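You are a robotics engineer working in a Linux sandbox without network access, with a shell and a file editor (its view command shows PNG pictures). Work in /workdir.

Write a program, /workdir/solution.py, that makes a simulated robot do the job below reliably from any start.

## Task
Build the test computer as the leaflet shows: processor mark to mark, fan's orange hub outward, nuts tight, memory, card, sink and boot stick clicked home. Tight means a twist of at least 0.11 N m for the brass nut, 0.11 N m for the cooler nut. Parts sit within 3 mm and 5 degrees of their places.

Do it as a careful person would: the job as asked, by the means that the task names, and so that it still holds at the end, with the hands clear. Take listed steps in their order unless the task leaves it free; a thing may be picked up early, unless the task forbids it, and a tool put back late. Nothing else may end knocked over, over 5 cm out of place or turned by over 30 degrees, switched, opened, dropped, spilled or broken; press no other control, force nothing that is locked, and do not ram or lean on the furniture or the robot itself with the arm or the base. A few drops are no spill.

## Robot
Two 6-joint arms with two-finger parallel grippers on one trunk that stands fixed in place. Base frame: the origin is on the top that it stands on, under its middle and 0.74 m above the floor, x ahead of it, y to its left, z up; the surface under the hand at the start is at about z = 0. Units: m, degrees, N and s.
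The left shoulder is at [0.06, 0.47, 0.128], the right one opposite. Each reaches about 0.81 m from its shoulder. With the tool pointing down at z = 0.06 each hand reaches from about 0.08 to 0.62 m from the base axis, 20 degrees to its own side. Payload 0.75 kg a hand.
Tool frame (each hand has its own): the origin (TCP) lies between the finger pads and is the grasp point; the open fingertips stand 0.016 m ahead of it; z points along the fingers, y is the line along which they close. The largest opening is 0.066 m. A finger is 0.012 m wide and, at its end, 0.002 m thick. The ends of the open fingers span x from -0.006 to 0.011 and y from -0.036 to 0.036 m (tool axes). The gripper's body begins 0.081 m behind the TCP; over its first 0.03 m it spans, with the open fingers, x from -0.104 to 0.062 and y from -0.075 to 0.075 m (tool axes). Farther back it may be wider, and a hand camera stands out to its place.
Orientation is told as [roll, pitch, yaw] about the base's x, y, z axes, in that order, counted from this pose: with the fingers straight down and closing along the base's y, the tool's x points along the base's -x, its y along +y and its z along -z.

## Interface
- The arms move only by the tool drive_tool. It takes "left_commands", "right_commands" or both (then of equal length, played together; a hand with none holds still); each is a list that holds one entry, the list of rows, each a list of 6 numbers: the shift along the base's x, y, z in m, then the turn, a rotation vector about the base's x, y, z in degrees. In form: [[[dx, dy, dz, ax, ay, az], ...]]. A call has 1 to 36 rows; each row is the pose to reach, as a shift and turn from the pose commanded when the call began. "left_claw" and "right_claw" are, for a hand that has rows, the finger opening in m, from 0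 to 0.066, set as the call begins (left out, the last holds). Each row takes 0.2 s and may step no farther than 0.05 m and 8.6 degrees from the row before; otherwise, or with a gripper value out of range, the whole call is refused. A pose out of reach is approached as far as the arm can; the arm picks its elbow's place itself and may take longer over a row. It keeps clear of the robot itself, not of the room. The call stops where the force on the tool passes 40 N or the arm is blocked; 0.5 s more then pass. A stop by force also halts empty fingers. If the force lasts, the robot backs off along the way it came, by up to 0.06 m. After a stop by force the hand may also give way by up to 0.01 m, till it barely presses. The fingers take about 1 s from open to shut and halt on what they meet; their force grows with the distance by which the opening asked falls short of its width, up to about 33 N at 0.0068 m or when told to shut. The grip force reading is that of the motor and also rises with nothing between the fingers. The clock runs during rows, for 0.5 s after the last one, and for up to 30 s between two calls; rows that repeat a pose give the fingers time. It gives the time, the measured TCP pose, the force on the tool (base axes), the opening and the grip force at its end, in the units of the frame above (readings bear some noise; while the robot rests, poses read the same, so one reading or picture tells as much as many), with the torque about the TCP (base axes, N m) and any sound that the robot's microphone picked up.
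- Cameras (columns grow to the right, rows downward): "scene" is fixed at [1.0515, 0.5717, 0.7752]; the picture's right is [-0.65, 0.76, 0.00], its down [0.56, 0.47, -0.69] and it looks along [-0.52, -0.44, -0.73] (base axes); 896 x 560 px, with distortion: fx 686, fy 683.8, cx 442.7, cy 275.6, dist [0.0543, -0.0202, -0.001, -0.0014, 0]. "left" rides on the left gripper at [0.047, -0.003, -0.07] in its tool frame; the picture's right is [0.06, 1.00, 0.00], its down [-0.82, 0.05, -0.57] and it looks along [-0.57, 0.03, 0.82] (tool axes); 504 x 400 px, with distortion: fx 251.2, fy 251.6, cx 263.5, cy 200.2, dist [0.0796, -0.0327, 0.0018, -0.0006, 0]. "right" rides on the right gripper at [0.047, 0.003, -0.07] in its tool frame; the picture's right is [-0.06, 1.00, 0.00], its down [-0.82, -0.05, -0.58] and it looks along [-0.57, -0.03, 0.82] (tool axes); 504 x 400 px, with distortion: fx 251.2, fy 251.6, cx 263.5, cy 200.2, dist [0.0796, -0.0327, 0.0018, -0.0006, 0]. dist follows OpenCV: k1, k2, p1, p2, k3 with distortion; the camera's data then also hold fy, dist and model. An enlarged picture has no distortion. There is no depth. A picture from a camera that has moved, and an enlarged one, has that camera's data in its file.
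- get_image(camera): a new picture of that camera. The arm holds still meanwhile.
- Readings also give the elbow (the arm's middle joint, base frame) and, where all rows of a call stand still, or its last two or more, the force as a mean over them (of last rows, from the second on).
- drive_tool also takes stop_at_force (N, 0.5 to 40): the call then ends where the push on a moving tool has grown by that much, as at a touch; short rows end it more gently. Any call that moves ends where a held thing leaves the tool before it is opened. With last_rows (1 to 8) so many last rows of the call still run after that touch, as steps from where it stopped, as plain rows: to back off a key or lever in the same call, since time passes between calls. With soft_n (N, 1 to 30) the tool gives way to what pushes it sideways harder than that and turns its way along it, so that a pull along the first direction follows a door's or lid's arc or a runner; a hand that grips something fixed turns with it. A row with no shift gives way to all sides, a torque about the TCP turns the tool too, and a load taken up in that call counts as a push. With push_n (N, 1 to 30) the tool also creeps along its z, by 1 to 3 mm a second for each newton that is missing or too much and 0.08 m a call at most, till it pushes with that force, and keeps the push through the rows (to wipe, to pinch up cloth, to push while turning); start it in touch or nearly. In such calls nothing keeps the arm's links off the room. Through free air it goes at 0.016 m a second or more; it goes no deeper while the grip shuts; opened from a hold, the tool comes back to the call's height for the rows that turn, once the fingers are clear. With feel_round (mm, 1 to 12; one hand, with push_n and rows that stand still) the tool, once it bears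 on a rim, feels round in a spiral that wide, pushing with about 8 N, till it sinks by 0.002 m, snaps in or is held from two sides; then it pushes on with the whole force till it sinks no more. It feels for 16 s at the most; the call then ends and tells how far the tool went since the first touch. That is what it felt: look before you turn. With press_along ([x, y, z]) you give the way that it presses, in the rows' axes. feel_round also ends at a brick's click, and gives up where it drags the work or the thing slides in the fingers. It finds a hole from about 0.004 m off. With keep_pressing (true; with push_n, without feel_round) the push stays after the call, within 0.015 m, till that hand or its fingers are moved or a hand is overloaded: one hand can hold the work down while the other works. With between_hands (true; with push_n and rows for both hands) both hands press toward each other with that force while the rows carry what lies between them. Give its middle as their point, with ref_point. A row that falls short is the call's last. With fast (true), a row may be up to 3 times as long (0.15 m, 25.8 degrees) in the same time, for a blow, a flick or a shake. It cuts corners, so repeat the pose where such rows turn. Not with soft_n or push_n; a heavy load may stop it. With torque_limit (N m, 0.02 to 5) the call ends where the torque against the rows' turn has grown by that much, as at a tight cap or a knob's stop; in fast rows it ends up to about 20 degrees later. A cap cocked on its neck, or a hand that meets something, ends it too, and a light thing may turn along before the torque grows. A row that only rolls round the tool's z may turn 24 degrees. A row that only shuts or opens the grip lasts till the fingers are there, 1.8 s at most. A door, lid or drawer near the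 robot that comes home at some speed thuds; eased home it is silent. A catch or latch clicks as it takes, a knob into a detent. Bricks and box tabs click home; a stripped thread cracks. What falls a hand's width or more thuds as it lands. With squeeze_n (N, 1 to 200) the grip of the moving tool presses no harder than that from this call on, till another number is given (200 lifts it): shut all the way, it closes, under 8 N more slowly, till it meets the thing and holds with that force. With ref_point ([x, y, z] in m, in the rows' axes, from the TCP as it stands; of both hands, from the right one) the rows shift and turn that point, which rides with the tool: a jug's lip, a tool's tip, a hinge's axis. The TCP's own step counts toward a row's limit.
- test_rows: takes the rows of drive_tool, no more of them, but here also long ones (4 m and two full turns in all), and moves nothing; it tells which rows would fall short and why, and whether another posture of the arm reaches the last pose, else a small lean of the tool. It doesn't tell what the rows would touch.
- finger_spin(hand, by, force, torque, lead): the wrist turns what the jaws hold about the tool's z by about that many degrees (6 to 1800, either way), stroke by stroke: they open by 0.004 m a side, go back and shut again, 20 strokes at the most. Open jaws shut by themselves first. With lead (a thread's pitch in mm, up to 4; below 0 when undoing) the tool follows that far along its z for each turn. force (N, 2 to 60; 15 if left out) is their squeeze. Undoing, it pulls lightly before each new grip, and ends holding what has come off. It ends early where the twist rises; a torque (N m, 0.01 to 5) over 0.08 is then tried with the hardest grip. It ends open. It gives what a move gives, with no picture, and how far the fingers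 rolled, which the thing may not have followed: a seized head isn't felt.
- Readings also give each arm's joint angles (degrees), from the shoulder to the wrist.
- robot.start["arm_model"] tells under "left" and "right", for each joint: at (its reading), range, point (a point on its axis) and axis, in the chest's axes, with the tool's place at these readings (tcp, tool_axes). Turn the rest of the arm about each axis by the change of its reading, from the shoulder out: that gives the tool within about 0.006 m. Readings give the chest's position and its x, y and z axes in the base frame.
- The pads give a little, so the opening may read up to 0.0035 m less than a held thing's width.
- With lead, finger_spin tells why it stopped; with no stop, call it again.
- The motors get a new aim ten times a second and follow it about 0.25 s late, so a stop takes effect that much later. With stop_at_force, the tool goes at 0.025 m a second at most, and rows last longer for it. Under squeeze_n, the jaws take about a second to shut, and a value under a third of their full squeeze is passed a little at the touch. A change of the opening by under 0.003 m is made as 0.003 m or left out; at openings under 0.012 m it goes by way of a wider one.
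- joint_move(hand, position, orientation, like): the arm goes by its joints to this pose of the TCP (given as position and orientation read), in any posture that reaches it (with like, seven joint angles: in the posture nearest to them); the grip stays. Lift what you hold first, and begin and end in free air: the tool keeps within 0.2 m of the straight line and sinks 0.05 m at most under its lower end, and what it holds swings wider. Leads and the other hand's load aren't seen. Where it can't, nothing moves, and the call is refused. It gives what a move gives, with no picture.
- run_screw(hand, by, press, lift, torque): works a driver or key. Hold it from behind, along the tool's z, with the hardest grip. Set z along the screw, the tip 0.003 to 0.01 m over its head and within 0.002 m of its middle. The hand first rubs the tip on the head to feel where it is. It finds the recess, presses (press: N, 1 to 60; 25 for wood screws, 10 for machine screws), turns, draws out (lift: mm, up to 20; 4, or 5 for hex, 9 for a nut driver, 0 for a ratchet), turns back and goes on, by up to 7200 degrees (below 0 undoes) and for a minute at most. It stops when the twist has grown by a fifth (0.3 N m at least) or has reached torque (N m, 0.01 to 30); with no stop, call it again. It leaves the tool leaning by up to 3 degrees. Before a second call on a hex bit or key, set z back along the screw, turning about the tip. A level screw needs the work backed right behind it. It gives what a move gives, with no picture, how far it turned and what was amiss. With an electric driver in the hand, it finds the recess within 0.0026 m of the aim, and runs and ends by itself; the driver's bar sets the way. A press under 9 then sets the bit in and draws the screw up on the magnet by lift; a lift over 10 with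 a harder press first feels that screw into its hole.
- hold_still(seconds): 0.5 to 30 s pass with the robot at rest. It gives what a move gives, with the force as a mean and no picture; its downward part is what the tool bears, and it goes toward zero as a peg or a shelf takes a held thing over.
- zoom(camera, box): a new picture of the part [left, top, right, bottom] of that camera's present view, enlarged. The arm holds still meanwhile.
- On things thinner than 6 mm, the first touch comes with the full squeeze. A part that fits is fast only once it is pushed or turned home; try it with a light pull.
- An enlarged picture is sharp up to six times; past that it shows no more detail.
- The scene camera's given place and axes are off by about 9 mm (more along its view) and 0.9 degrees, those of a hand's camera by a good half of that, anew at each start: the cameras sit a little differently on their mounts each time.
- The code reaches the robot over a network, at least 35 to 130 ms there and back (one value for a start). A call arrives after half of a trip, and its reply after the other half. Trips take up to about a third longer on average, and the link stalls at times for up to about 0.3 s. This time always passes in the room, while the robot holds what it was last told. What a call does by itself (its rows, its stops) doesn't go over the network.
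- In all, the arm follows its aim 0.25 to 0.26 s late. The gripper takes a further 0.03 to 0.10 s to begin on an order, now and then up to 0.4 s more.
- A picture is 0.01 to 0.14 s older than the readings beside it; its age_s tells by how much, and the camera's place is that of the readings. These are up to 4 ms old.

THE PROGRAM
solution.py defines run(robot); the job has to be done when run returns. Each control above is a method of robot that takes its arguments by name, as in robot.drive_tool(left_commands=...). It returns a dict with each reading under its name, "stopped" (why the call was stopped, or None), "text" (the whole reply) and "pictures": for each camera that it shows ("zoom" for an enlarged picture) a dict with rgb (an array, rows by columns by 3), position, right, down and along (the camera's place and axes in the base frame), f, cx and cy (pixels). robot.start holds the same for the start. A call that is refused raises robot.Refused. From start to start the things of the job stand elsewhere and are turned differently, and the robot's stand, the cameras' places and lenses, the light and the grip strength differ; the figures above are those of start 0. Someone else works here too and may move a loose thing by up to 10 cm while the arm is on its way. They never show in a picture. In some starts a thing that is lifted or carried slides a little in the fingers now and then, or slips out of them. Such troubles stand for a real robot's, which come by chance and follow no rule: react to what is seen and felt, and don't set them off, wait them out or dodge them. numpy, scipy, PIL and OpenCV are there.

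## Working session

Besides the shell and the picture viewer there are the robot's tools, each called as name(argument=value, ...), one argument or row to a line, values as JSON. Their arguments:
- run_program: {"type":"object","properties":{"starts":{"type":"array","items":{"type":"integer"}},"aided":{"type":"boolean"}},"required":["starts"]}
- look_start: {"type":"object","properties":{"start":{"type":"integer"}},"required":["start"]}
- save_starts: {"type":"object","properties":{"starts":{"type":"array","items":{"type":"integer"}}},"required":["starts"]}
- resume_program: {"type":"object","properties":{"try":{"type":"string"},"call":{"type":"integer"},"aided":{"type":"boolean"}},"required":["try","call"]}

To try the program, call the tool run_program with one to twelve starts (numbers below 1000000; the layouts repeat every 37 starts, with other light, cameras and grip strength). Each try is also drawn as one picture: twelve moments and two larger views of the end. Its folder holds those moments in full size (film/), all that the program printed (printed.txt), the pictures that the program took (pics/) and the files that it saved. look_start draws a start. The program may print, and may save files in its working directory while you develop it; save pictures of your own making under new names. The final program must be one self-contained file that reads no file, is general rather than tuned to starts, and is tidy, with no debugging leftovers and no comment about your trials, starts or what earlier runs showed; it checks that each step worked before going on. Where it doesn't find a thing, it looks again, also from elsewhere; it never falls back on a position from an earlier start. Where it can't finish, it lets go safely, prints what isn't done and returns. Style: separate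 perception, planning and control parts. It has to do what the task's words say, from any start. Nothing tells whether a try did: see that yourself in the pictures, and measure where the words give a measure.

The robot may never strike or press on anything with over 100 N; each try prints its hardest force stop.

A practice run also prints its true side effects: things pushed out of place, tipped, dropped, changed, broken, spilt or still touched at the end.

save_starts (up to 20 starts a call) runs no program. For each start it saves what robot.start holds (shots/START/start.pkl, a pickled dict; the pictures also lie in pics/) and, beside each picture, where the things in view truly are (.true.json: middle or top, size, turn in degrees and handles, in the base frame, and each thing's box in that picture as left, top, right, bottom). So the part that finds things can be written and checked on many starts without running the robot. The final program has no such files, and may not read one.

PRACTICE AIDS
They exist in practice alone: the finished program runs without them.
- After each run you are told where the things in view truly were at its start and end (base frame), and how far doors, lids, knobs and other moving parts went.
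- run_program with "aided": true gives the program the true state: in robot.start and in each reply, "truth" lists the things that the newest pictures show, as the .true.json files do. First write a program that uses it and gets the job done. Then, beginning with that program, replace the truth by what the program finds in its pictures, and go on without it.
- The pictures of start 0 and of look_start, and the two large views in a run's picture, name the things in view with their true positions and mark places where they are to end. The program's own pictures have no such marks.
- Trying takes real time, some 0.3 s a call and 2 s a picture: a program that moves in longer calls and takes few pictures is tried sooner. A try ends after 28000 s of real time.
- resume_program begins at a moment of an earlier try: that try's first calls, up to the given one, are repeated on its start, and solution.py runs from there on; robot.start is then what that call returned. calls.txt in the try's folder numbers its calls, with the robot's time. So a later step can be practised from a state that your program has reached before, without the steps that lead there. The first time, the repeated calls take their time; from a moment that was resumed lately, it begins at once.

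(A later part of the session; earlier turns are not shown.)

View /workdir/pics/t.png

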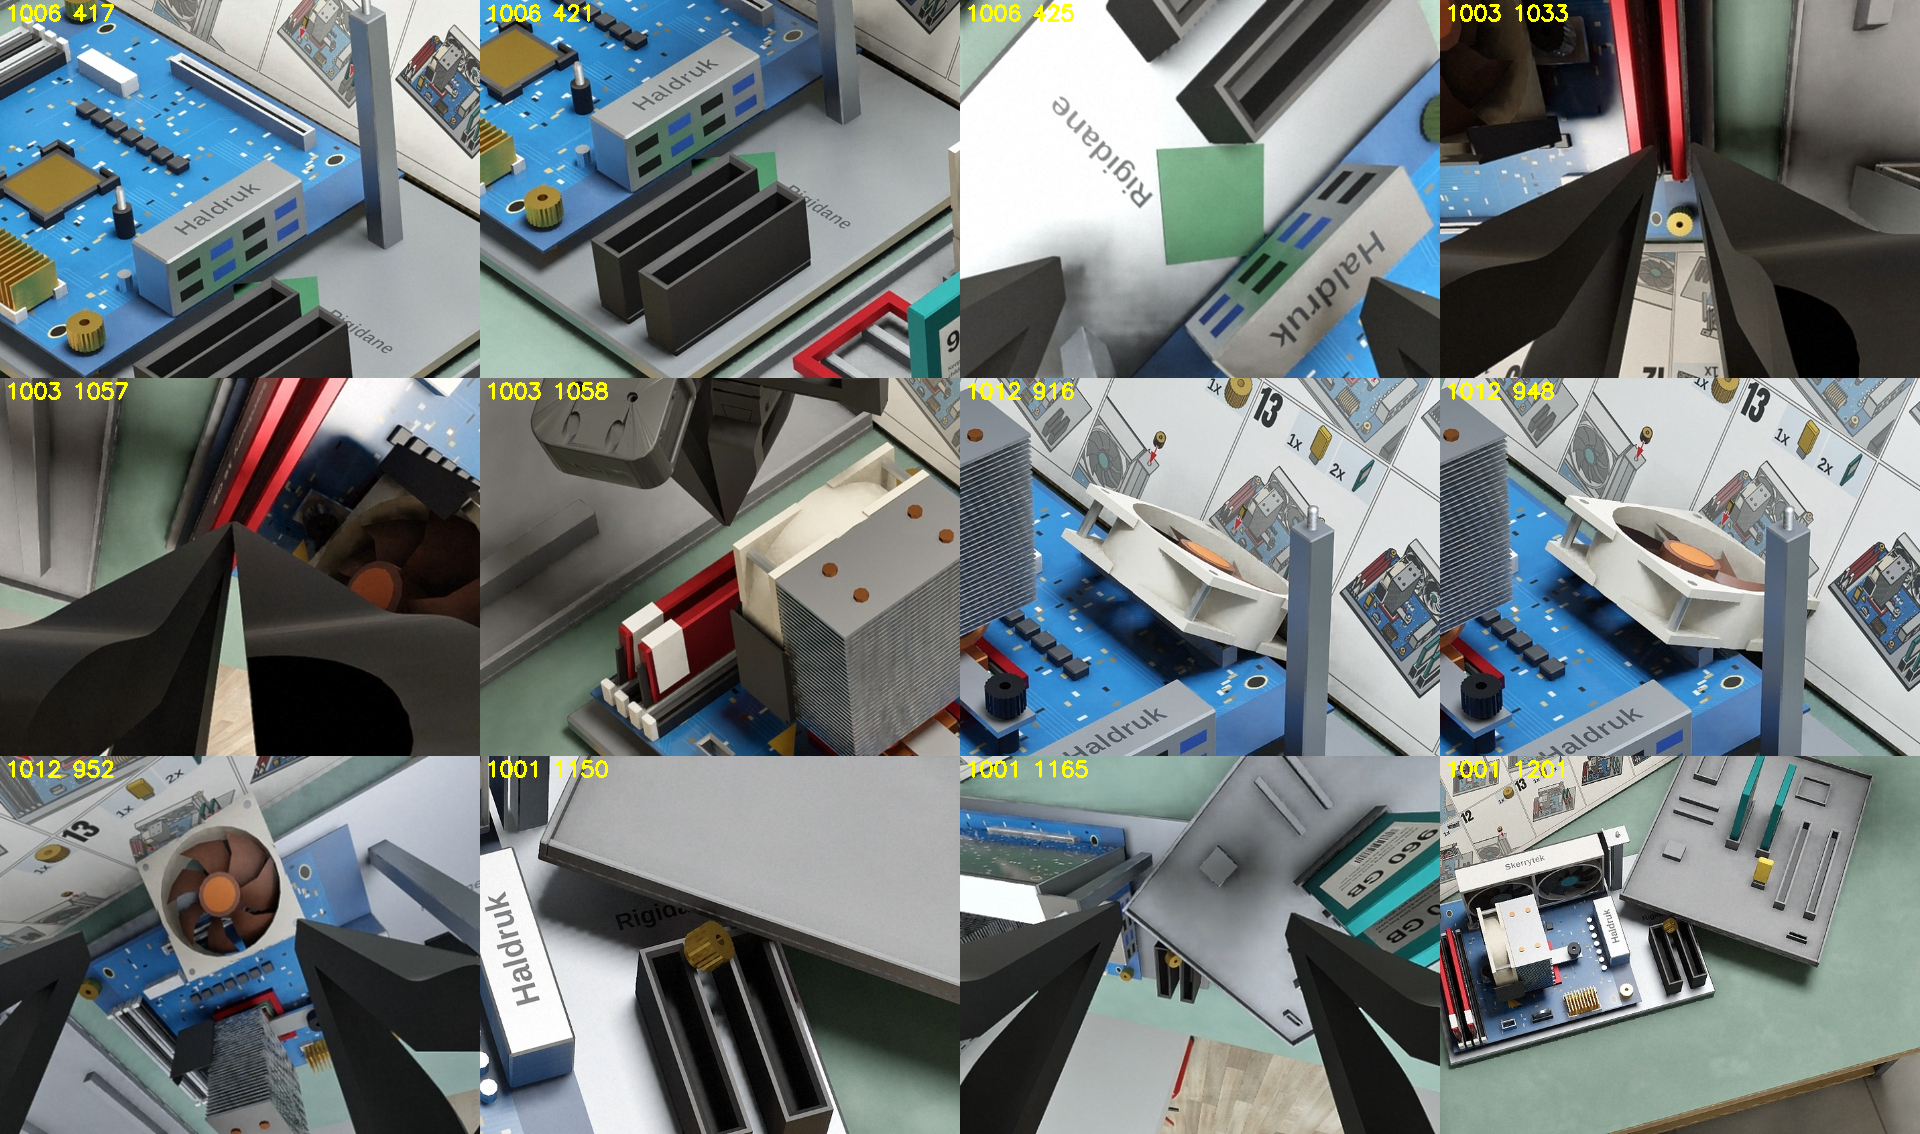

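View /workdir/runs/026_start1001/film.png

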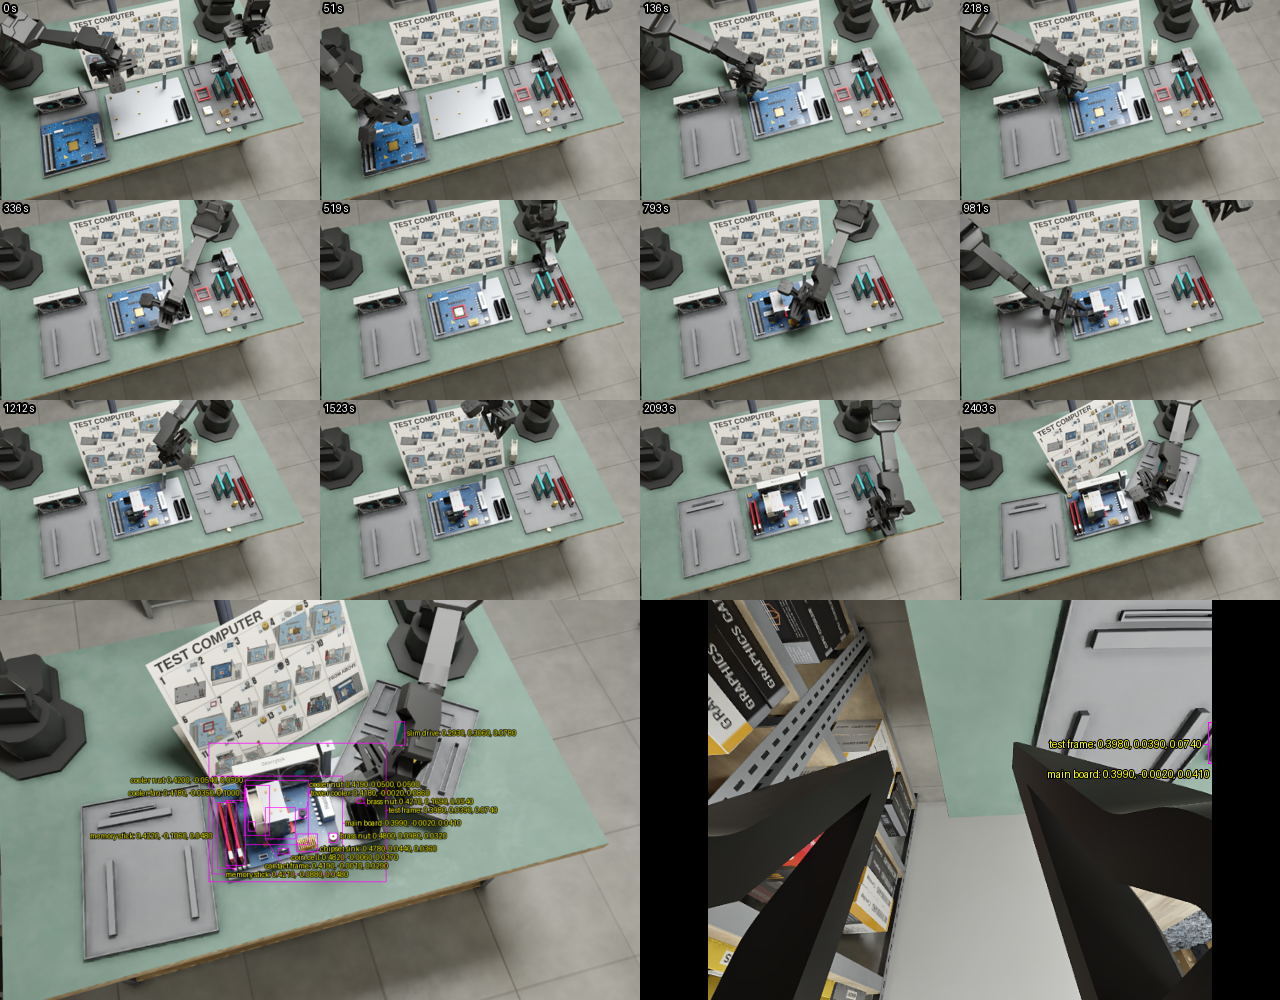

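```bash
cd /workdir; wc -l src/*.py
```

```text
   232 src/a_geometry.py
   222 src/b_models.py
   175 src/b_parts.py
   562 src/c_vision.py
    79 src/d_kinematics.py
   270 src/e_estimate.py
   223 src/f_eyes.py
   767 src/g_planning.py
   251 src/h_control.py
   587 src/i_skills.py
   283 src/j_job.py
  3651 total
```

```bash
cd /workdir; cat src/i_skills.py | head -480
```

```text
# ======================================================================================
# Control: finding, taking, passing, setting in, pressing and screwing
# ======================================================================================

GRIPPED = spread((0.7, 0.4, 0.7), (1.2, 2.0, 1.2))
SLIPPED = spread((0.4, 0.1, 0.4), (0.3, 1.0, 0.3))
SLID = spread((4, 0.3, 4), (1, 7, 1))
SWUNG = spread((10, 0.3, 10), (1, 22, 1))
LET_GO = spread(0.8, 1.2)
SEATED = spread((0.4, 0.4, 0.15), (0.15, 0.15, 0.4))
THREAD_PITCH = 0.7 * MM
TIGHT_TWIST = 0.08
SLANT = 3 * DEG
BENCH_HALVES = [box((-300, 215), ys, (0, 60), None).corners * MM for ys in ((150, 540), (-520, -150), (-180, 180))]
LOOKOUTS = np.array([(x, y, 0) for x in (-230, -90, 40, 150) for y in range(-480, 481, 160) if x > -200 or abs(y) > 300]) * MM


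class Missing(Trouble):
    """A part isn't where it was thought to be."""


def weights_for(kind, seat, height=1.0):
    """How much the shifts and turns of a part matter as it is set in."""
    half = (kind.shape.high - kind.shape.low) / 2
    tilts = np.maximum(0.5 * half[1::-1], 0.036 + 0.6 * kind.mouth * MM)
    spin = 0.008 if len(kind.alike) > 4 else np.clip(half[:2].max(), 0.022, 0.075)
    return np.r_[1, 1, height, tilts, spin + 0.6 * np.linalg.norm(seat.heel)]


def foot_offsets(part, seat):
    """How far the corners of a part's foot are from their places in a seat."""
    corners = part.shape.corners
    foot = np.array([part.kind.middle] if len(part.kind.alike) > 4 else corners[corners[:, 2] < part.kind.middle[2]])
    return carry(part.pose, foot) - carry(seat.pose, foot)


def clearance(part, seat):
    """How high a part stands above its seat, at the highest corner of its foot."""
    return foot_offsets(part, seat)[:, 2].max()


def heel_of(part):
    """A memory stick that is held near one end goes in with that end first, since a touch on the other would swing it."""
    along = carry(inverse(part.local), PAD)[0]
    return X * np.sign(along) * part.shape.high[0] * (part.kind is MEMORY and abs(along) > 0.022)


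class Skills:
    def __init__(self, robot, world, eyes):
        self.world, self.eyes, self.estimate = world, eyes, world.estimate
        self.hands = {arm: Hand(robot, world, arm) for arm in world.arms.values()}

    @property
    def clock(self):
        return max(hand.reply["t"] for hand in self.hands.values())

    def rest(self, arm):
        if np.linalg.norm(arm.tool.pose[:3, 3] - rest_pose(arm)[:3, 3]) > 0.03:
            self.hands[arm].travel(rest_pose(arm))

    def use(self, arm):
        """An arm's hand, once the other arm has made room."""
        self.rest(self.world.other(arm))
        return self.hands[arm]

    def withdraw(self):
        """Lift the hands off whatever they were at."""
        for hand in self.hands.values():
            with suppress(Trouble):
                if hand.tool[2, 3] < 0.17:
                    hand.slide(raised(0.02)(hand.tool))
                hand.get_clear(0, 12 * MM)

    def holds(self, part):
        arm = self.world.holder(part)
        return arm is not None and self.hands[arm].held_width is not None

    def look_at(self, point, distance, bearing=None, arms=None):
        """Bring a free hand's camera to bear on a point. Tells the hand's name, or None if none gets there."""
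        free = [arm for arm in arms or self.hands if self.hands[arm].held_width is None]
        for arm in sorted(free, key=lambda arm: np.linalg.norm(arm.shoulder.pose[:3, 3] - point)):
            tool = lookout(self.world, arm, point, distance, bearing)
            if tool is not None:
                self.use(arm).travel(tool, WIDEST)
                return arm.name
        return None

    def views(self, near, reach):
        """Views of the bench within reach of a point: first the scene camera's, then the hands', the nearest first."""
        def nearest(points):
            return sorted(points, key=lambda point: np.linalg.norm(np.reshape(point, (-1, 3)).mean(axis=0) - near))

        for arm in self.hands:
            self.rest(arm)
        local = reach < 0.3
        for corners in [near + reach * box((-1, 1), (-1, 1), (0, 0.3), None).corners] if local else nearest(BENCH_HALVES):
            yield "scene", self.eyes.view("scene", corners)
        around = [near + 0.06 * way for way in (0 * X, X, -X, Y, -Y)]
        for point in around if local else nearest(LOOKOUTS):
            camera = self.look_at(point, 0.27)
            if camera:
                yield camera, self.eyes.view(camera)

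    def examine(self, part):
        """Look at a part from several sides to learn just how it lies. Tells whether it is really there."""
        sights = [self.eyes.sight_of("scene", part)]
        for side in (1, -1):
            camera = self.look_at(part.middle, 0.14 + 1.2 * part.kind.size, unit(0.2 * X + 0.5 * side * Y - Z))
            if camera:
                sights.insert(0, self.eyes.sight_of(camera, part))
        return self.eyes.locate(part, sights)

    def search(self, part, rounds):
        """Find a part in rounds of (reach from its last place, whether it may have fallen), and others on the way."""
        near, last, ruled_out = part.middle * [1, 1, 0], part.pose, []
        for reach, fallen in rounds:
            for camera, view in self.views(near, reach):
                self.eyes.measure(view, self.world.table, self.eyes.fixtures(), effort=2)
                sought = [part] if fallen else [each for each in self.world.unknown if each.kind.stands or each is part]
                self.eyes.spot(camera, view, sought, near, reach, fallen, ruled_out)
                if part.known and (not fallen or self.examine(part)):
                    return
                if part.known:
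                    ruled_out.append(part.middle)
                    part.known, part.local = False, last
        raise Missing(f"the {part.name} isn't found")

    def orient(self, part):
        """Settle by its colours which way round a part lies whose outline doesn't tell."""
        if self.eyes.tell_apart("scene", part):
            return
        slant = 0.8 if part.shape.high[2] > 0.05 else 0.1
        for side, distance in ((1, 0.19), (-1, 0.19), (1, 0.25), (-1, 0.25)):
            camera = self.look_at(part.middle, distance, unit(side * slant * part.pose[:3, 1] - 0.6 * Z))
            if camera and self.eyes.tell_apart(camera, part):
                return
        print(f"It isn't clear which way round the {part.name} lies.")

    def in_hand(self, part, doubt):
        """A covariance given at the pads and in the tool's axes, as one of a held part's errors."""
        tool = inverse(part.local)
        return restated(doubt, tool[:3, :3], carry(tool, PAD))

    def tool_for(self, part, place):
        return place @ inverse(part.local)

    def grip(self, hand, part, stance):
        """Shut the fingers on a part. They centre it and square it."""
        before, opening = hand.arm.opening, hand.shut()
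        note("grip", part.name, opening / MM, stance.width / MM, hand.reply[hand.name + "_grip_force"])
        if not max(stance.width - 4 * MM, MM) < opening < stance.width + 4 * MM:
            hand.open(before)
            hand.slide(backed(hand.tool, 0.03) if self.world.holder(part) else raised(0.03)(hand.tool))
            raise Missing(f"the fingers missed the {part.name}")
        off = inverse(hand.tool) @ part.pose @ stance.grasp
        step = np.r_[carry(off, PAD) - PAD, rotvec(off)] * [1, 0, 1, 0, 1, 0]
        self.estimate.attach(part, hand.arm.tool, motion(step, PAD) @ inverse(stance.grasp), spread(0, 0))
        self.estimate.loosen(part, self.in_hand(part, GRIPPED))
        hand.load, hand.held_width, part.moved = part.kind.weight, min(opening, stance.width), True

    def check_held(self, hand, part):
        """See how a part sits in the hand, even if it has slid or swung. One that the fingers hide counts as unmoved."""
        before = part.local
        for camera, slack, effort in ((hand.name, SLIPPED, 2), (hand.name, SLID, 3), ("scene", SLID, 3),
                                      (hand.name, SWUNG, 8), ("scene", SWUNG, 8)):
            if slack is SWUNG:
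                hand.shut()
            if self.eyes.inspect(camera, part, None, self.in_hand(part, slack), effort=effort, least=0.45 + 0.007 * effort)[1]:
                if gap(PAD[None], [(part.shape, part.local)], 0.01) < 6 * MM or part.kind is CONTACT_FRAME:
                    if self.has_slid(part, inverse(before), 3):
                        raise Trouble(f"the {part.name} has swung in the hand")
                    return
                self.estimate.attach(part, part.parent, before, spread(0, 0))
                self.estimate.loosen(part, self.in_hand(part, GRIPPED))
        note("UNSEEN in hand", part.name)

    def has_slid(self, part, grasp, leniency=1):
        """Whether a part sits in the hand so far from a grasp that what was planned for it no longer holds."""
        move, turn = difference(grasp @ shift(PAD), inverse(part.local) @ shift(PAD))
        return max(np.linalg.norm(move) / (3.5 * MM), np.linalg.norm(turn) / (7 * DEG)) > leniency

    def straddle(self, hand, part, stance, opening):
        """Bring the open fingers round a part from above. Tips that are to end close over the ground feel for it."""
        grasp, top = inverse(part.pose) @ stance.tool, carry(part.pose, part.shape.corners)[:, 2].max()
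        rise = min(max(top - carry(stance.tool, PAD)[2], 0), 0.025) + 8 * MM
        hand.travel(raised(rise + 13 * MM)(stance.tool), opening)
        for attempt in range(3):
            if not any(self.eyes.confirm(camera, part) for camera in (hand.name, "scene")):
                raise Missing(f"the {part.name} isn't where it was")
            target = part.pose @ grasp
            tips = carry(target, np.r_[TIP + Y * opening / 2, TIP - Y * opening / 2])
            grounded = gap(tips - 1.7 * MM * Z, self.world.bodies([part]), MM) < 0
            hand.settle(raised(rise)(target), 1.2 * MM, weights=EVEN * [1, 1, 0.4, 1, 1, 1])
            hand.nudge(raised(MM * (1 + grounded))(target), wary=True)
            if hand.miss(target)[2] > -5.5 * MM:
                left = hand.settle(raised(MM * grounded)(target), 0.6 * MM, carry(target, PAD), tries=3, wary=True)
                if grounded:
                    hand.nudge(raised(-MM)(target), push=-1.5 * Z)
                note("at grasp", left / MM, grounded, hand.miss(target)[:3] / MM, hand.force)
                if hand.miss(target)[2] > -(2.2 + 0.5 * attempt) * MM:
                    return
            note("BLOCKED", hand.miss(target)[:3] / MM, hand.force)
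            hand.nudge(raised(rise + 10 * MM)(target))
        raise Missing(f"the fingers don't get round the {part.name}")

    def take(self, part, stance):
        hand = self.use(stance.arm)
        stance.arm.tried.append(stance.tool)
        self.straddle(hand, part, stance, roomy_opening(self.world, part, stance))
        part.haunts.append(part.pose)
        perched = part.kind.screws and self.world.table.shape.top_near(part.middle[:2]) > (TRAY_FLOOR + 2) * MM
        self.grip(hand, part, stance)
        if perched:
            self.tug(hand, part)
        hand.slide(raised(0.03)(hand.tool))
        self.check_held(hand, part)
        note("taken", hand.force, hand.arm.opening / MM, dd(inverse(stance.grasp), part.local))

    def tug(self, hand, part):
        """Try with a light pull whether a gripped part comes off the tray's wall on which it sits."""
        start, target = hand.tool, raised(7 * MM)(hand.tool)
        hand.slide(target, free=False)
        note("tug", hand.miss(target)[:3] / MM, hand.force)
        if hand.miss(target)[2] > 5 * MM and hand.force[2] < -7:
            hand.nudge(start, wary=True)
            self.let_go(hand, part, self.world.table, hand.held_width)
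            raise Trouble(f"the {part.name} is wedged fast on the tray")

    def shove(self, part, stance, move):
        """Slide a part with the shut fingertips, in short steps and only while it gives way."""
        hand = self.use(stance.arm)
        stance.arm.tried.append(stance.tool)
        hand.travel(raised(0.025)(stance.tool), 0)
        hand.settle(stance.tool, MM, tries=3, wary=True)
        for share in np.linspace(0, 1, int(np.linalg.norm(move) / (5 * MM)) + 2)[1:]:
            target = shift(share * move) @ stance.tool
            hand.nudge(target, push=unit(move))
            note("shove", hand.miss(target)[:3] / MM, hand.force)
            if np.linalg.norm(hand.miss(target)[:3]) > 5 * MM:
                break
        hand.ease()
        hand.slide(shift(0.04 * Z - STAND_OFF * unit(move)) @ hand.tool)
        self.estimate.attach(part, self.world.table, shift(share * move - STAND_OFF * unit(move)) @ part.pose, ASTRAY)
        part.haunts.append(part.pose)
        if not self.examine(part):
            raise Missing(f"the {part.name} isn't where it was slid to")

    def slip_under(self, hand, part, tool):
        """Bring the lower of the open fingers down before a slab's edge, and slide it on until it meets the edge."""
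        hand.travel(stood_off(part.pose @ tool, 0.03), WIDEST)
        if not any(self.eyes.confirm(camera, part) for camera in (hand.name, "scene")):
            raise Missing(f"the {part.name} isn't where it was")
        target = part.pose @ tool
        ahead = unit(target[:3, 2] * [1, 1, 0])
        for distance in (0.014, 0):
            left = hand.settle(stood_off(target, distance), 0.8 * MM, tries=2, wary=True)
            note("before edge", hand.miss(stood_off(target, distance))[:3] / MM, hand.force)
            if left > 3.5 * MM:
                hand.slide(backed(hand.tool, 0.02))
                raise Missing(f"the finger doesn't get under the {part.name}")
        for _ in range(2):
            hand.nudge(shift(2 * MM * ahead - 0.5 * MM * Z) @ target, push=-Z)
            note("under", hand.miss(target)[:3] / MM, hand.force)
            if hand.miss(target)[:3] @ ahead < 0:
                break

    def raise_flat(self, part):
        """Take up a part that lies on its broad side, turning it about its far edge."""
        swing = (plan_rearing if part.kind is CARD else plan_scoop)(self.world, part)
        note("SWING", swing.arm.name, swing.cost, dd(at(), swing.before), dd(at(), swing.after), swing.tools[0][:3, 2], swing.tools[-1][:3, 2])
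        hand, start = self.use(swing.arm), inverse(swing.before) @ swing.tools[0]
        swing.arm.tried.append(swing.tools[0])
        if part.kind is CARD:
            self.straddle(hand, part, Stance(swing.arm, start, 0, swing.before, 0), opened(0, 8 * MM))
            hand.shut()
        else:
            self.slip_under(hand, part, start)
        tools = shift(-hand.miss(part.pose @ start)[:3]) @ part.pose @ inverse(swing.before) @ swing.tools
        part.haunts.append(part.pose)
        hand.follow(hand.arm.joints_for(tools[1:])[0], longest=10 * MM, shortest=5 * MM, free=False)
        note("swung", hand.miss(tools[-1])[:3] / MM, hand.force, hand.arm.opening / MM)
        grasp = inverse(swing.after) @ swing.tools[-1]
        self.estimate.attach(part, self.world.table, hand.tool @ inverse(grasp), ASTRAY)
        self.grip(hand, part, Stance(swing.arm, grasp, swing.width, part.pose, 0))
        hand.slide(raised(0.03)(hand.tool))
        self.estimate.loosen(part, self.in_hand(part, SLID))
        self.check_held(hand, part)
        note("raised", hand.force, hand.arm.opening / MM, dd(inverse(grasp), part.local))

    def pass_over(self, part, giving, taking):
        """One hand holds a part out and the other takes it."""
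        giver, taker = self.use(giving.arm), self.hands[taking.arm]
        giver.travel(self.tool_for(part, giving.place))
        self.check_held(giver, part)
        taker.travel(backed(part.pose @ taking.grasp, 0.04), meeting_opening(part.shape, giving, taking))
        for _ in range(3):
            for distance in (0.02, 0.0):
                self.eyes.inspect(taker.name, part, None, effort=2)
                target = backed(part.pose @ taking.grasp, distance)
                left = taker.settle(target, 0.8 * MM, carry(target, PAD), tries=3, wary=True)
                note("meet", left / MM, taker.arm.opening / MM, taker.force, giver.force)
            if left < 2.5 * MM:
                break
            taker.nudge(backed(target, 0.025))
            self.check_held(giver, part)
            self.eyes.inspect("scene", part, None, effort=2)
        else:
            taker.slide(backed(taker.tool, 0.03))
            raise Trouble(f"the hands don't meet at the {part.name}")
        self.grip(taker, part, taking)
        giver.open(opened(giving.width, LEAVING))
        giver.slide(backed(giver.tool, 0.05))
        self.check_held(taker, part)
        note("passed", dd(inverse(taking.grasp), part.local))

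    def offset(self, part, seat):
        """How far a part's foot is from its seat."""
        return carry(part.pose, seat.heel) - carry(seat.pose, seat.heel)

    def sight(self, hand, part, seat, cameras=2, slack=SLIPPED):
        """Look from the hand and from the scene camera how a held part stands to its seat."""
        self.estimate.loosen(self.world.frame, JOSTLED)
        self.estimate.loosen(part, self.in_hand(part, slack))
        seen = np.array([self.eyes.inspect(camera, part, seat.base, places=[seat.pose], effort=1 if slack is SLIPPED else 3)
                         for camera in (hand.name, "scene")[:cameras]])
        if not seen[:, 1].any():
            self.check_held(hand, part)
        note("sight", seen.ravel() * 1, dd(seat.pose, part.pose))
        return seen[:, 0].any()

    def lower(self, hand, part, seat, height, force, aside=np.zeros(3), sideways=0.0):
        """Go down to a height above the seat, or press with a force on what is met before. Tells the offset reached."""
        target = self.tool_for(part, shift(aside + Z * height) @ seat.pose)
        focus = carry(part.pose, np.array(part.kind.focus) * MM + seat.heel)
        hand.nudge(target, focus, weights_for(part.kind, seat), unit(aside) * sideways - Z * force)
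        note("lower", height / MM, force, aside[:2] / MM, sideways, dd(seat.pose, part.pose), hand.force)
        return self.offset(part, seat)

    def hover(self, hand, part, seat, height, aside=np.zeros(3), tolerance=0.5 * MM):
        place = shift(aside + Z * height) @ seat.pose
        focus = carry(place, np.array(part.kind.focus) * MM + seat.heel)
        return hand.settle(self.tool_for(part, place), tolerance, focus, weights_for(part.kind, seat, 0.3), 3)

    def part_with(self, hand, part, opening):
        """Open the fingers and lift them clear of a part."""
        hand.open(opening)
        above = carry(part.pose, part.shape.corners)[:, 2].max() - carry(hand.tool, TIP)[:, 2].min()
        hand.slide(raised(np.clip(above + 0.012, 0.028, 0.05))(hand.tool))

    def let_go(self, hand, part, base, width):
        stance = Stance(hand.arm, inverse(part.local), width, part.pose, 0)
        self.estimate.attach(part, base, inverse(base.pose) @ part.pose, LET_GO)
        self.part_with(hand, part, roomy_opening(self.world, part, stance))

    def set_down(self, part, stance, base, height=14 * MM):
        """Leave a held part on something for a while."""
        hand, seat = self.use(stance.arm), Seat(base, inverse(base.pose) @ stance.place)
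        hand.travel(self.tool_for(part, raised(height)(seat.pose)))
        self.sight(hand, part, seat, 1)
        self.hover(hand, part, seat, height - 11 * MM, tolerance=MM)
        part.haunts.append(seat.pose)
        for _ in range(3):
            if self.lower(hand, part, seat, -0.5 * MM, 1.5)[2] < 1.5 * MM:
                break
        self.let_go(hand, part, base, stance.width)
        if seat.local[2, 2] > 0.99:
            self.estimate.attach(part, base, upright(part.local, seat.local), LET_GO)

    def park(self, part, stance):
        world = self.world
        base = world.board if world.board.parent is world.frame else world.frame
        self.set_down(part, stance, world.table if abs(stance.place[1, 3]) > TRAY_Y[0] * MM else base)

    def put_aside(self, part, shunned=None):
        """Put a held part back into its holder, or lay it on the bare table."""
        self.set_down(part, plan_aside(self.world, part, shunned), self.world.table, 0.035)

    def rub(self, hand, part, seat, reach, slack):
        """Press a part lightly on its seat and push it this way and that. Tells whether it gets into the seat's mouth:
        if it sinks, rests low, or is held from all sides."""
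        mouth, snug = part.kind.mouth * MM, part.kind.snug * MM
        offset, spots = self.offset(part, seat), []
        first = offset[2]
        for turn in (0, 180, 90, 270, 45, 225, 135, 315):
            way = rot(Z * turn * DEG) @ seat.pose[:3, 0]
            for sideways in (1.0, 2.5):
                offset = self.lower(hand, part, seat, offset[2] - 1.5 * MM, 3, reach * way, sideways)
                depth = (mouth - offset[2] + slack) / (mouth - snug)
                if np.linalg.norm(offset[:2]) > 4 * MM:
                    return False
                if offset[2] < mouth - 3.5 * MM or depth > 0.3 and first - offset[2] > 0.6 * (mouth - snug):
                    return np.linalg.norm(offset[:2]) < 2.8 * MM
                if depth > 0.58 or offset @ way > 0.7 * reach:
                    break
            spots.append(offset[:2])
            if len(spots) >= 4 and depth > (0.35 if np.ptp(spots[-4:], axis=0).max() < 0.9 * reach else 0.58):
                return True
        return False

    def enter(self, hand, part, seat):
        """Feel a held part into the mouth of its seat, with a fresh look before each new try."""
        mouth = part.kind.mouth * MM
        for attempt in range(5):
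            if attempt:
                hand.nudge(self.tool_for(part, raised(mouth + 4 * MM)(seat.pose)))
                self.estimate.loosen(self.world.frame, 16 * JOSTLED)
                self.sight(hand, part, seat, slack=SLID if attempt % 2 == 0 else 4 * SLIPPED)
            left = self.hover(hand, part, seat, mouth + 2 * MM)
            note("enter", attempt, left / MM)
            offset = self.lower(hand, part, seat, max(mouth - 5 * MM, -MM), 2)
            if offset[2] < mouth - 3.5 * MM and np.linalg.norm(offset[:2]) < 2.5 * MM:
                return
            if self.rub(hand, part, seat, (1.3 + 0.35 * attempt) * MM, 0.2 * attempt * MM):
                return
        raise Trouble(f"the {part.name} doesn't go into its place")

    def lay_in(self, hand, part, seat):
        """Draw a stick whose heel is in its slot against the slot's end, line it up and lower its other end.
        Tells whether it lies in the slot."""
        back = 1.2 * MM * seat.heelward
        self.lower(hand, part, seat.slanted(SLANT), 0.5 * MM, 1, back, 2)
        self.sight(hand, part, seat, slack=4 * SLIPPED)
        for _ in range(3):
            offset = self.lower(hand, part, seat.slanted(0.7 * SLANT), 0.5 * MM, 1, back, 1.5)
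            if offset @ seat.heelward > -0.3 * MM and abs(difference(seat.pose, part.pose)[1][2]) < 0.2 * DEG:
                break
        for share in (0.2, -0.2):
            self.lower(hand, part, seat.slanted(share * SLANT), 0, 2, back, 1.5)
        self.sight(hand, part, seat, slack=4 * SLIPPED)
        return np.linalg.norm(self.offset(part, seat) * [0.7, 1, 1]) < 2.8 * MM

    def push_in(self, hand, part, seat, slack):
        """Take a part from the mouth of its seat on down, and home if it is one that clicks. Tells whether it got down."""
        kind = part.kind
        bottom = max(kind.let_go, kind.snug) * MM
        for force in (2, 3, 5):
            if self.offset(part, seat)[2] > bottom + 4 * MM:
                self.lower(hand, part, seat, bottom + 2 * MM, force)
        for force in (0,) if kind.let_go else (4, 6):
            if self.lower(hand, part, seat, bottom - 0.5 * MM, force)[2] < bottom + MM:
                break
        height = self.offset(part, seat)[2]
        if kind.clicks:
            if self.push_home(hand, part.pose[:3, 3]):
                return True
            hand.ease()
            self.sight(hand, part, seat, slack=SLID)
            height = clearance(part, seat) + max(np.linalg.norm(self.offset(part, seat)[:2]) - 2 * MM, 0)
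        return height < bottom + slack + 0.5 * kind.let_go * MM

    def approach(self, hand, part, seat):
        """Bring a held part close over its seat, and see how the two stand to each other."""
        mouth, aside = part.kind.mouth * MM, seat.pose[:3, :3] @ part.kind.aside * MM
        for _ in range(3):
            hand.travel(self.tool_for(part, shift(aside + Z * (mouth + 14 * MM)) @ seat.pose))
            if self.sight(hand, part, seat):
                self.hover(hand, part, seat, mouth + 4 * MM, aside / 3, MM)
                self.sight(hand, part, seat)
                return
            self.eyes.find_frame()
        raise Trouble(f"the place for the {part.name} isn't seen")

    def set_in(self, part, seat, stance):
        """Put a held part into its seat and let go of it. Tells whether it clicked."""
        hand, kind = self.use(stance.arm), part.kind
        stance.arm.tried.append(stance.tool)
        self.approach(hand, part, seat)
        part.haunts.append(raised(kind.snug * MM)(seat.pose))
        hand.heard, seat = "", replace(seat, heel=heel_of(part))
        for slack in (1.2 * MM, 1.9 * MM, 2.6 * MM):
            self.enter(hand, part, seat.slanted(SLANT, MM))
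            if self.lay_in(hand, part, seat) if seat.heel.any() else self.push_in(hand, part, seat, slack):
                clicked = kind.clicks and hand.heard_click
                self.let_go(hand, part, seat.base, stance.width)
                return clicked
            note("STUCK", dd(seat.pose, part.pose))
            hand.nudge(self.tool_for(part, raised((kind.mouth + 4) * MM)(seat.pose)))
            self.sight(hand, part, seat, slack=SLID)
        raise Trouble(f"the {part.name} sticks in its place")
```

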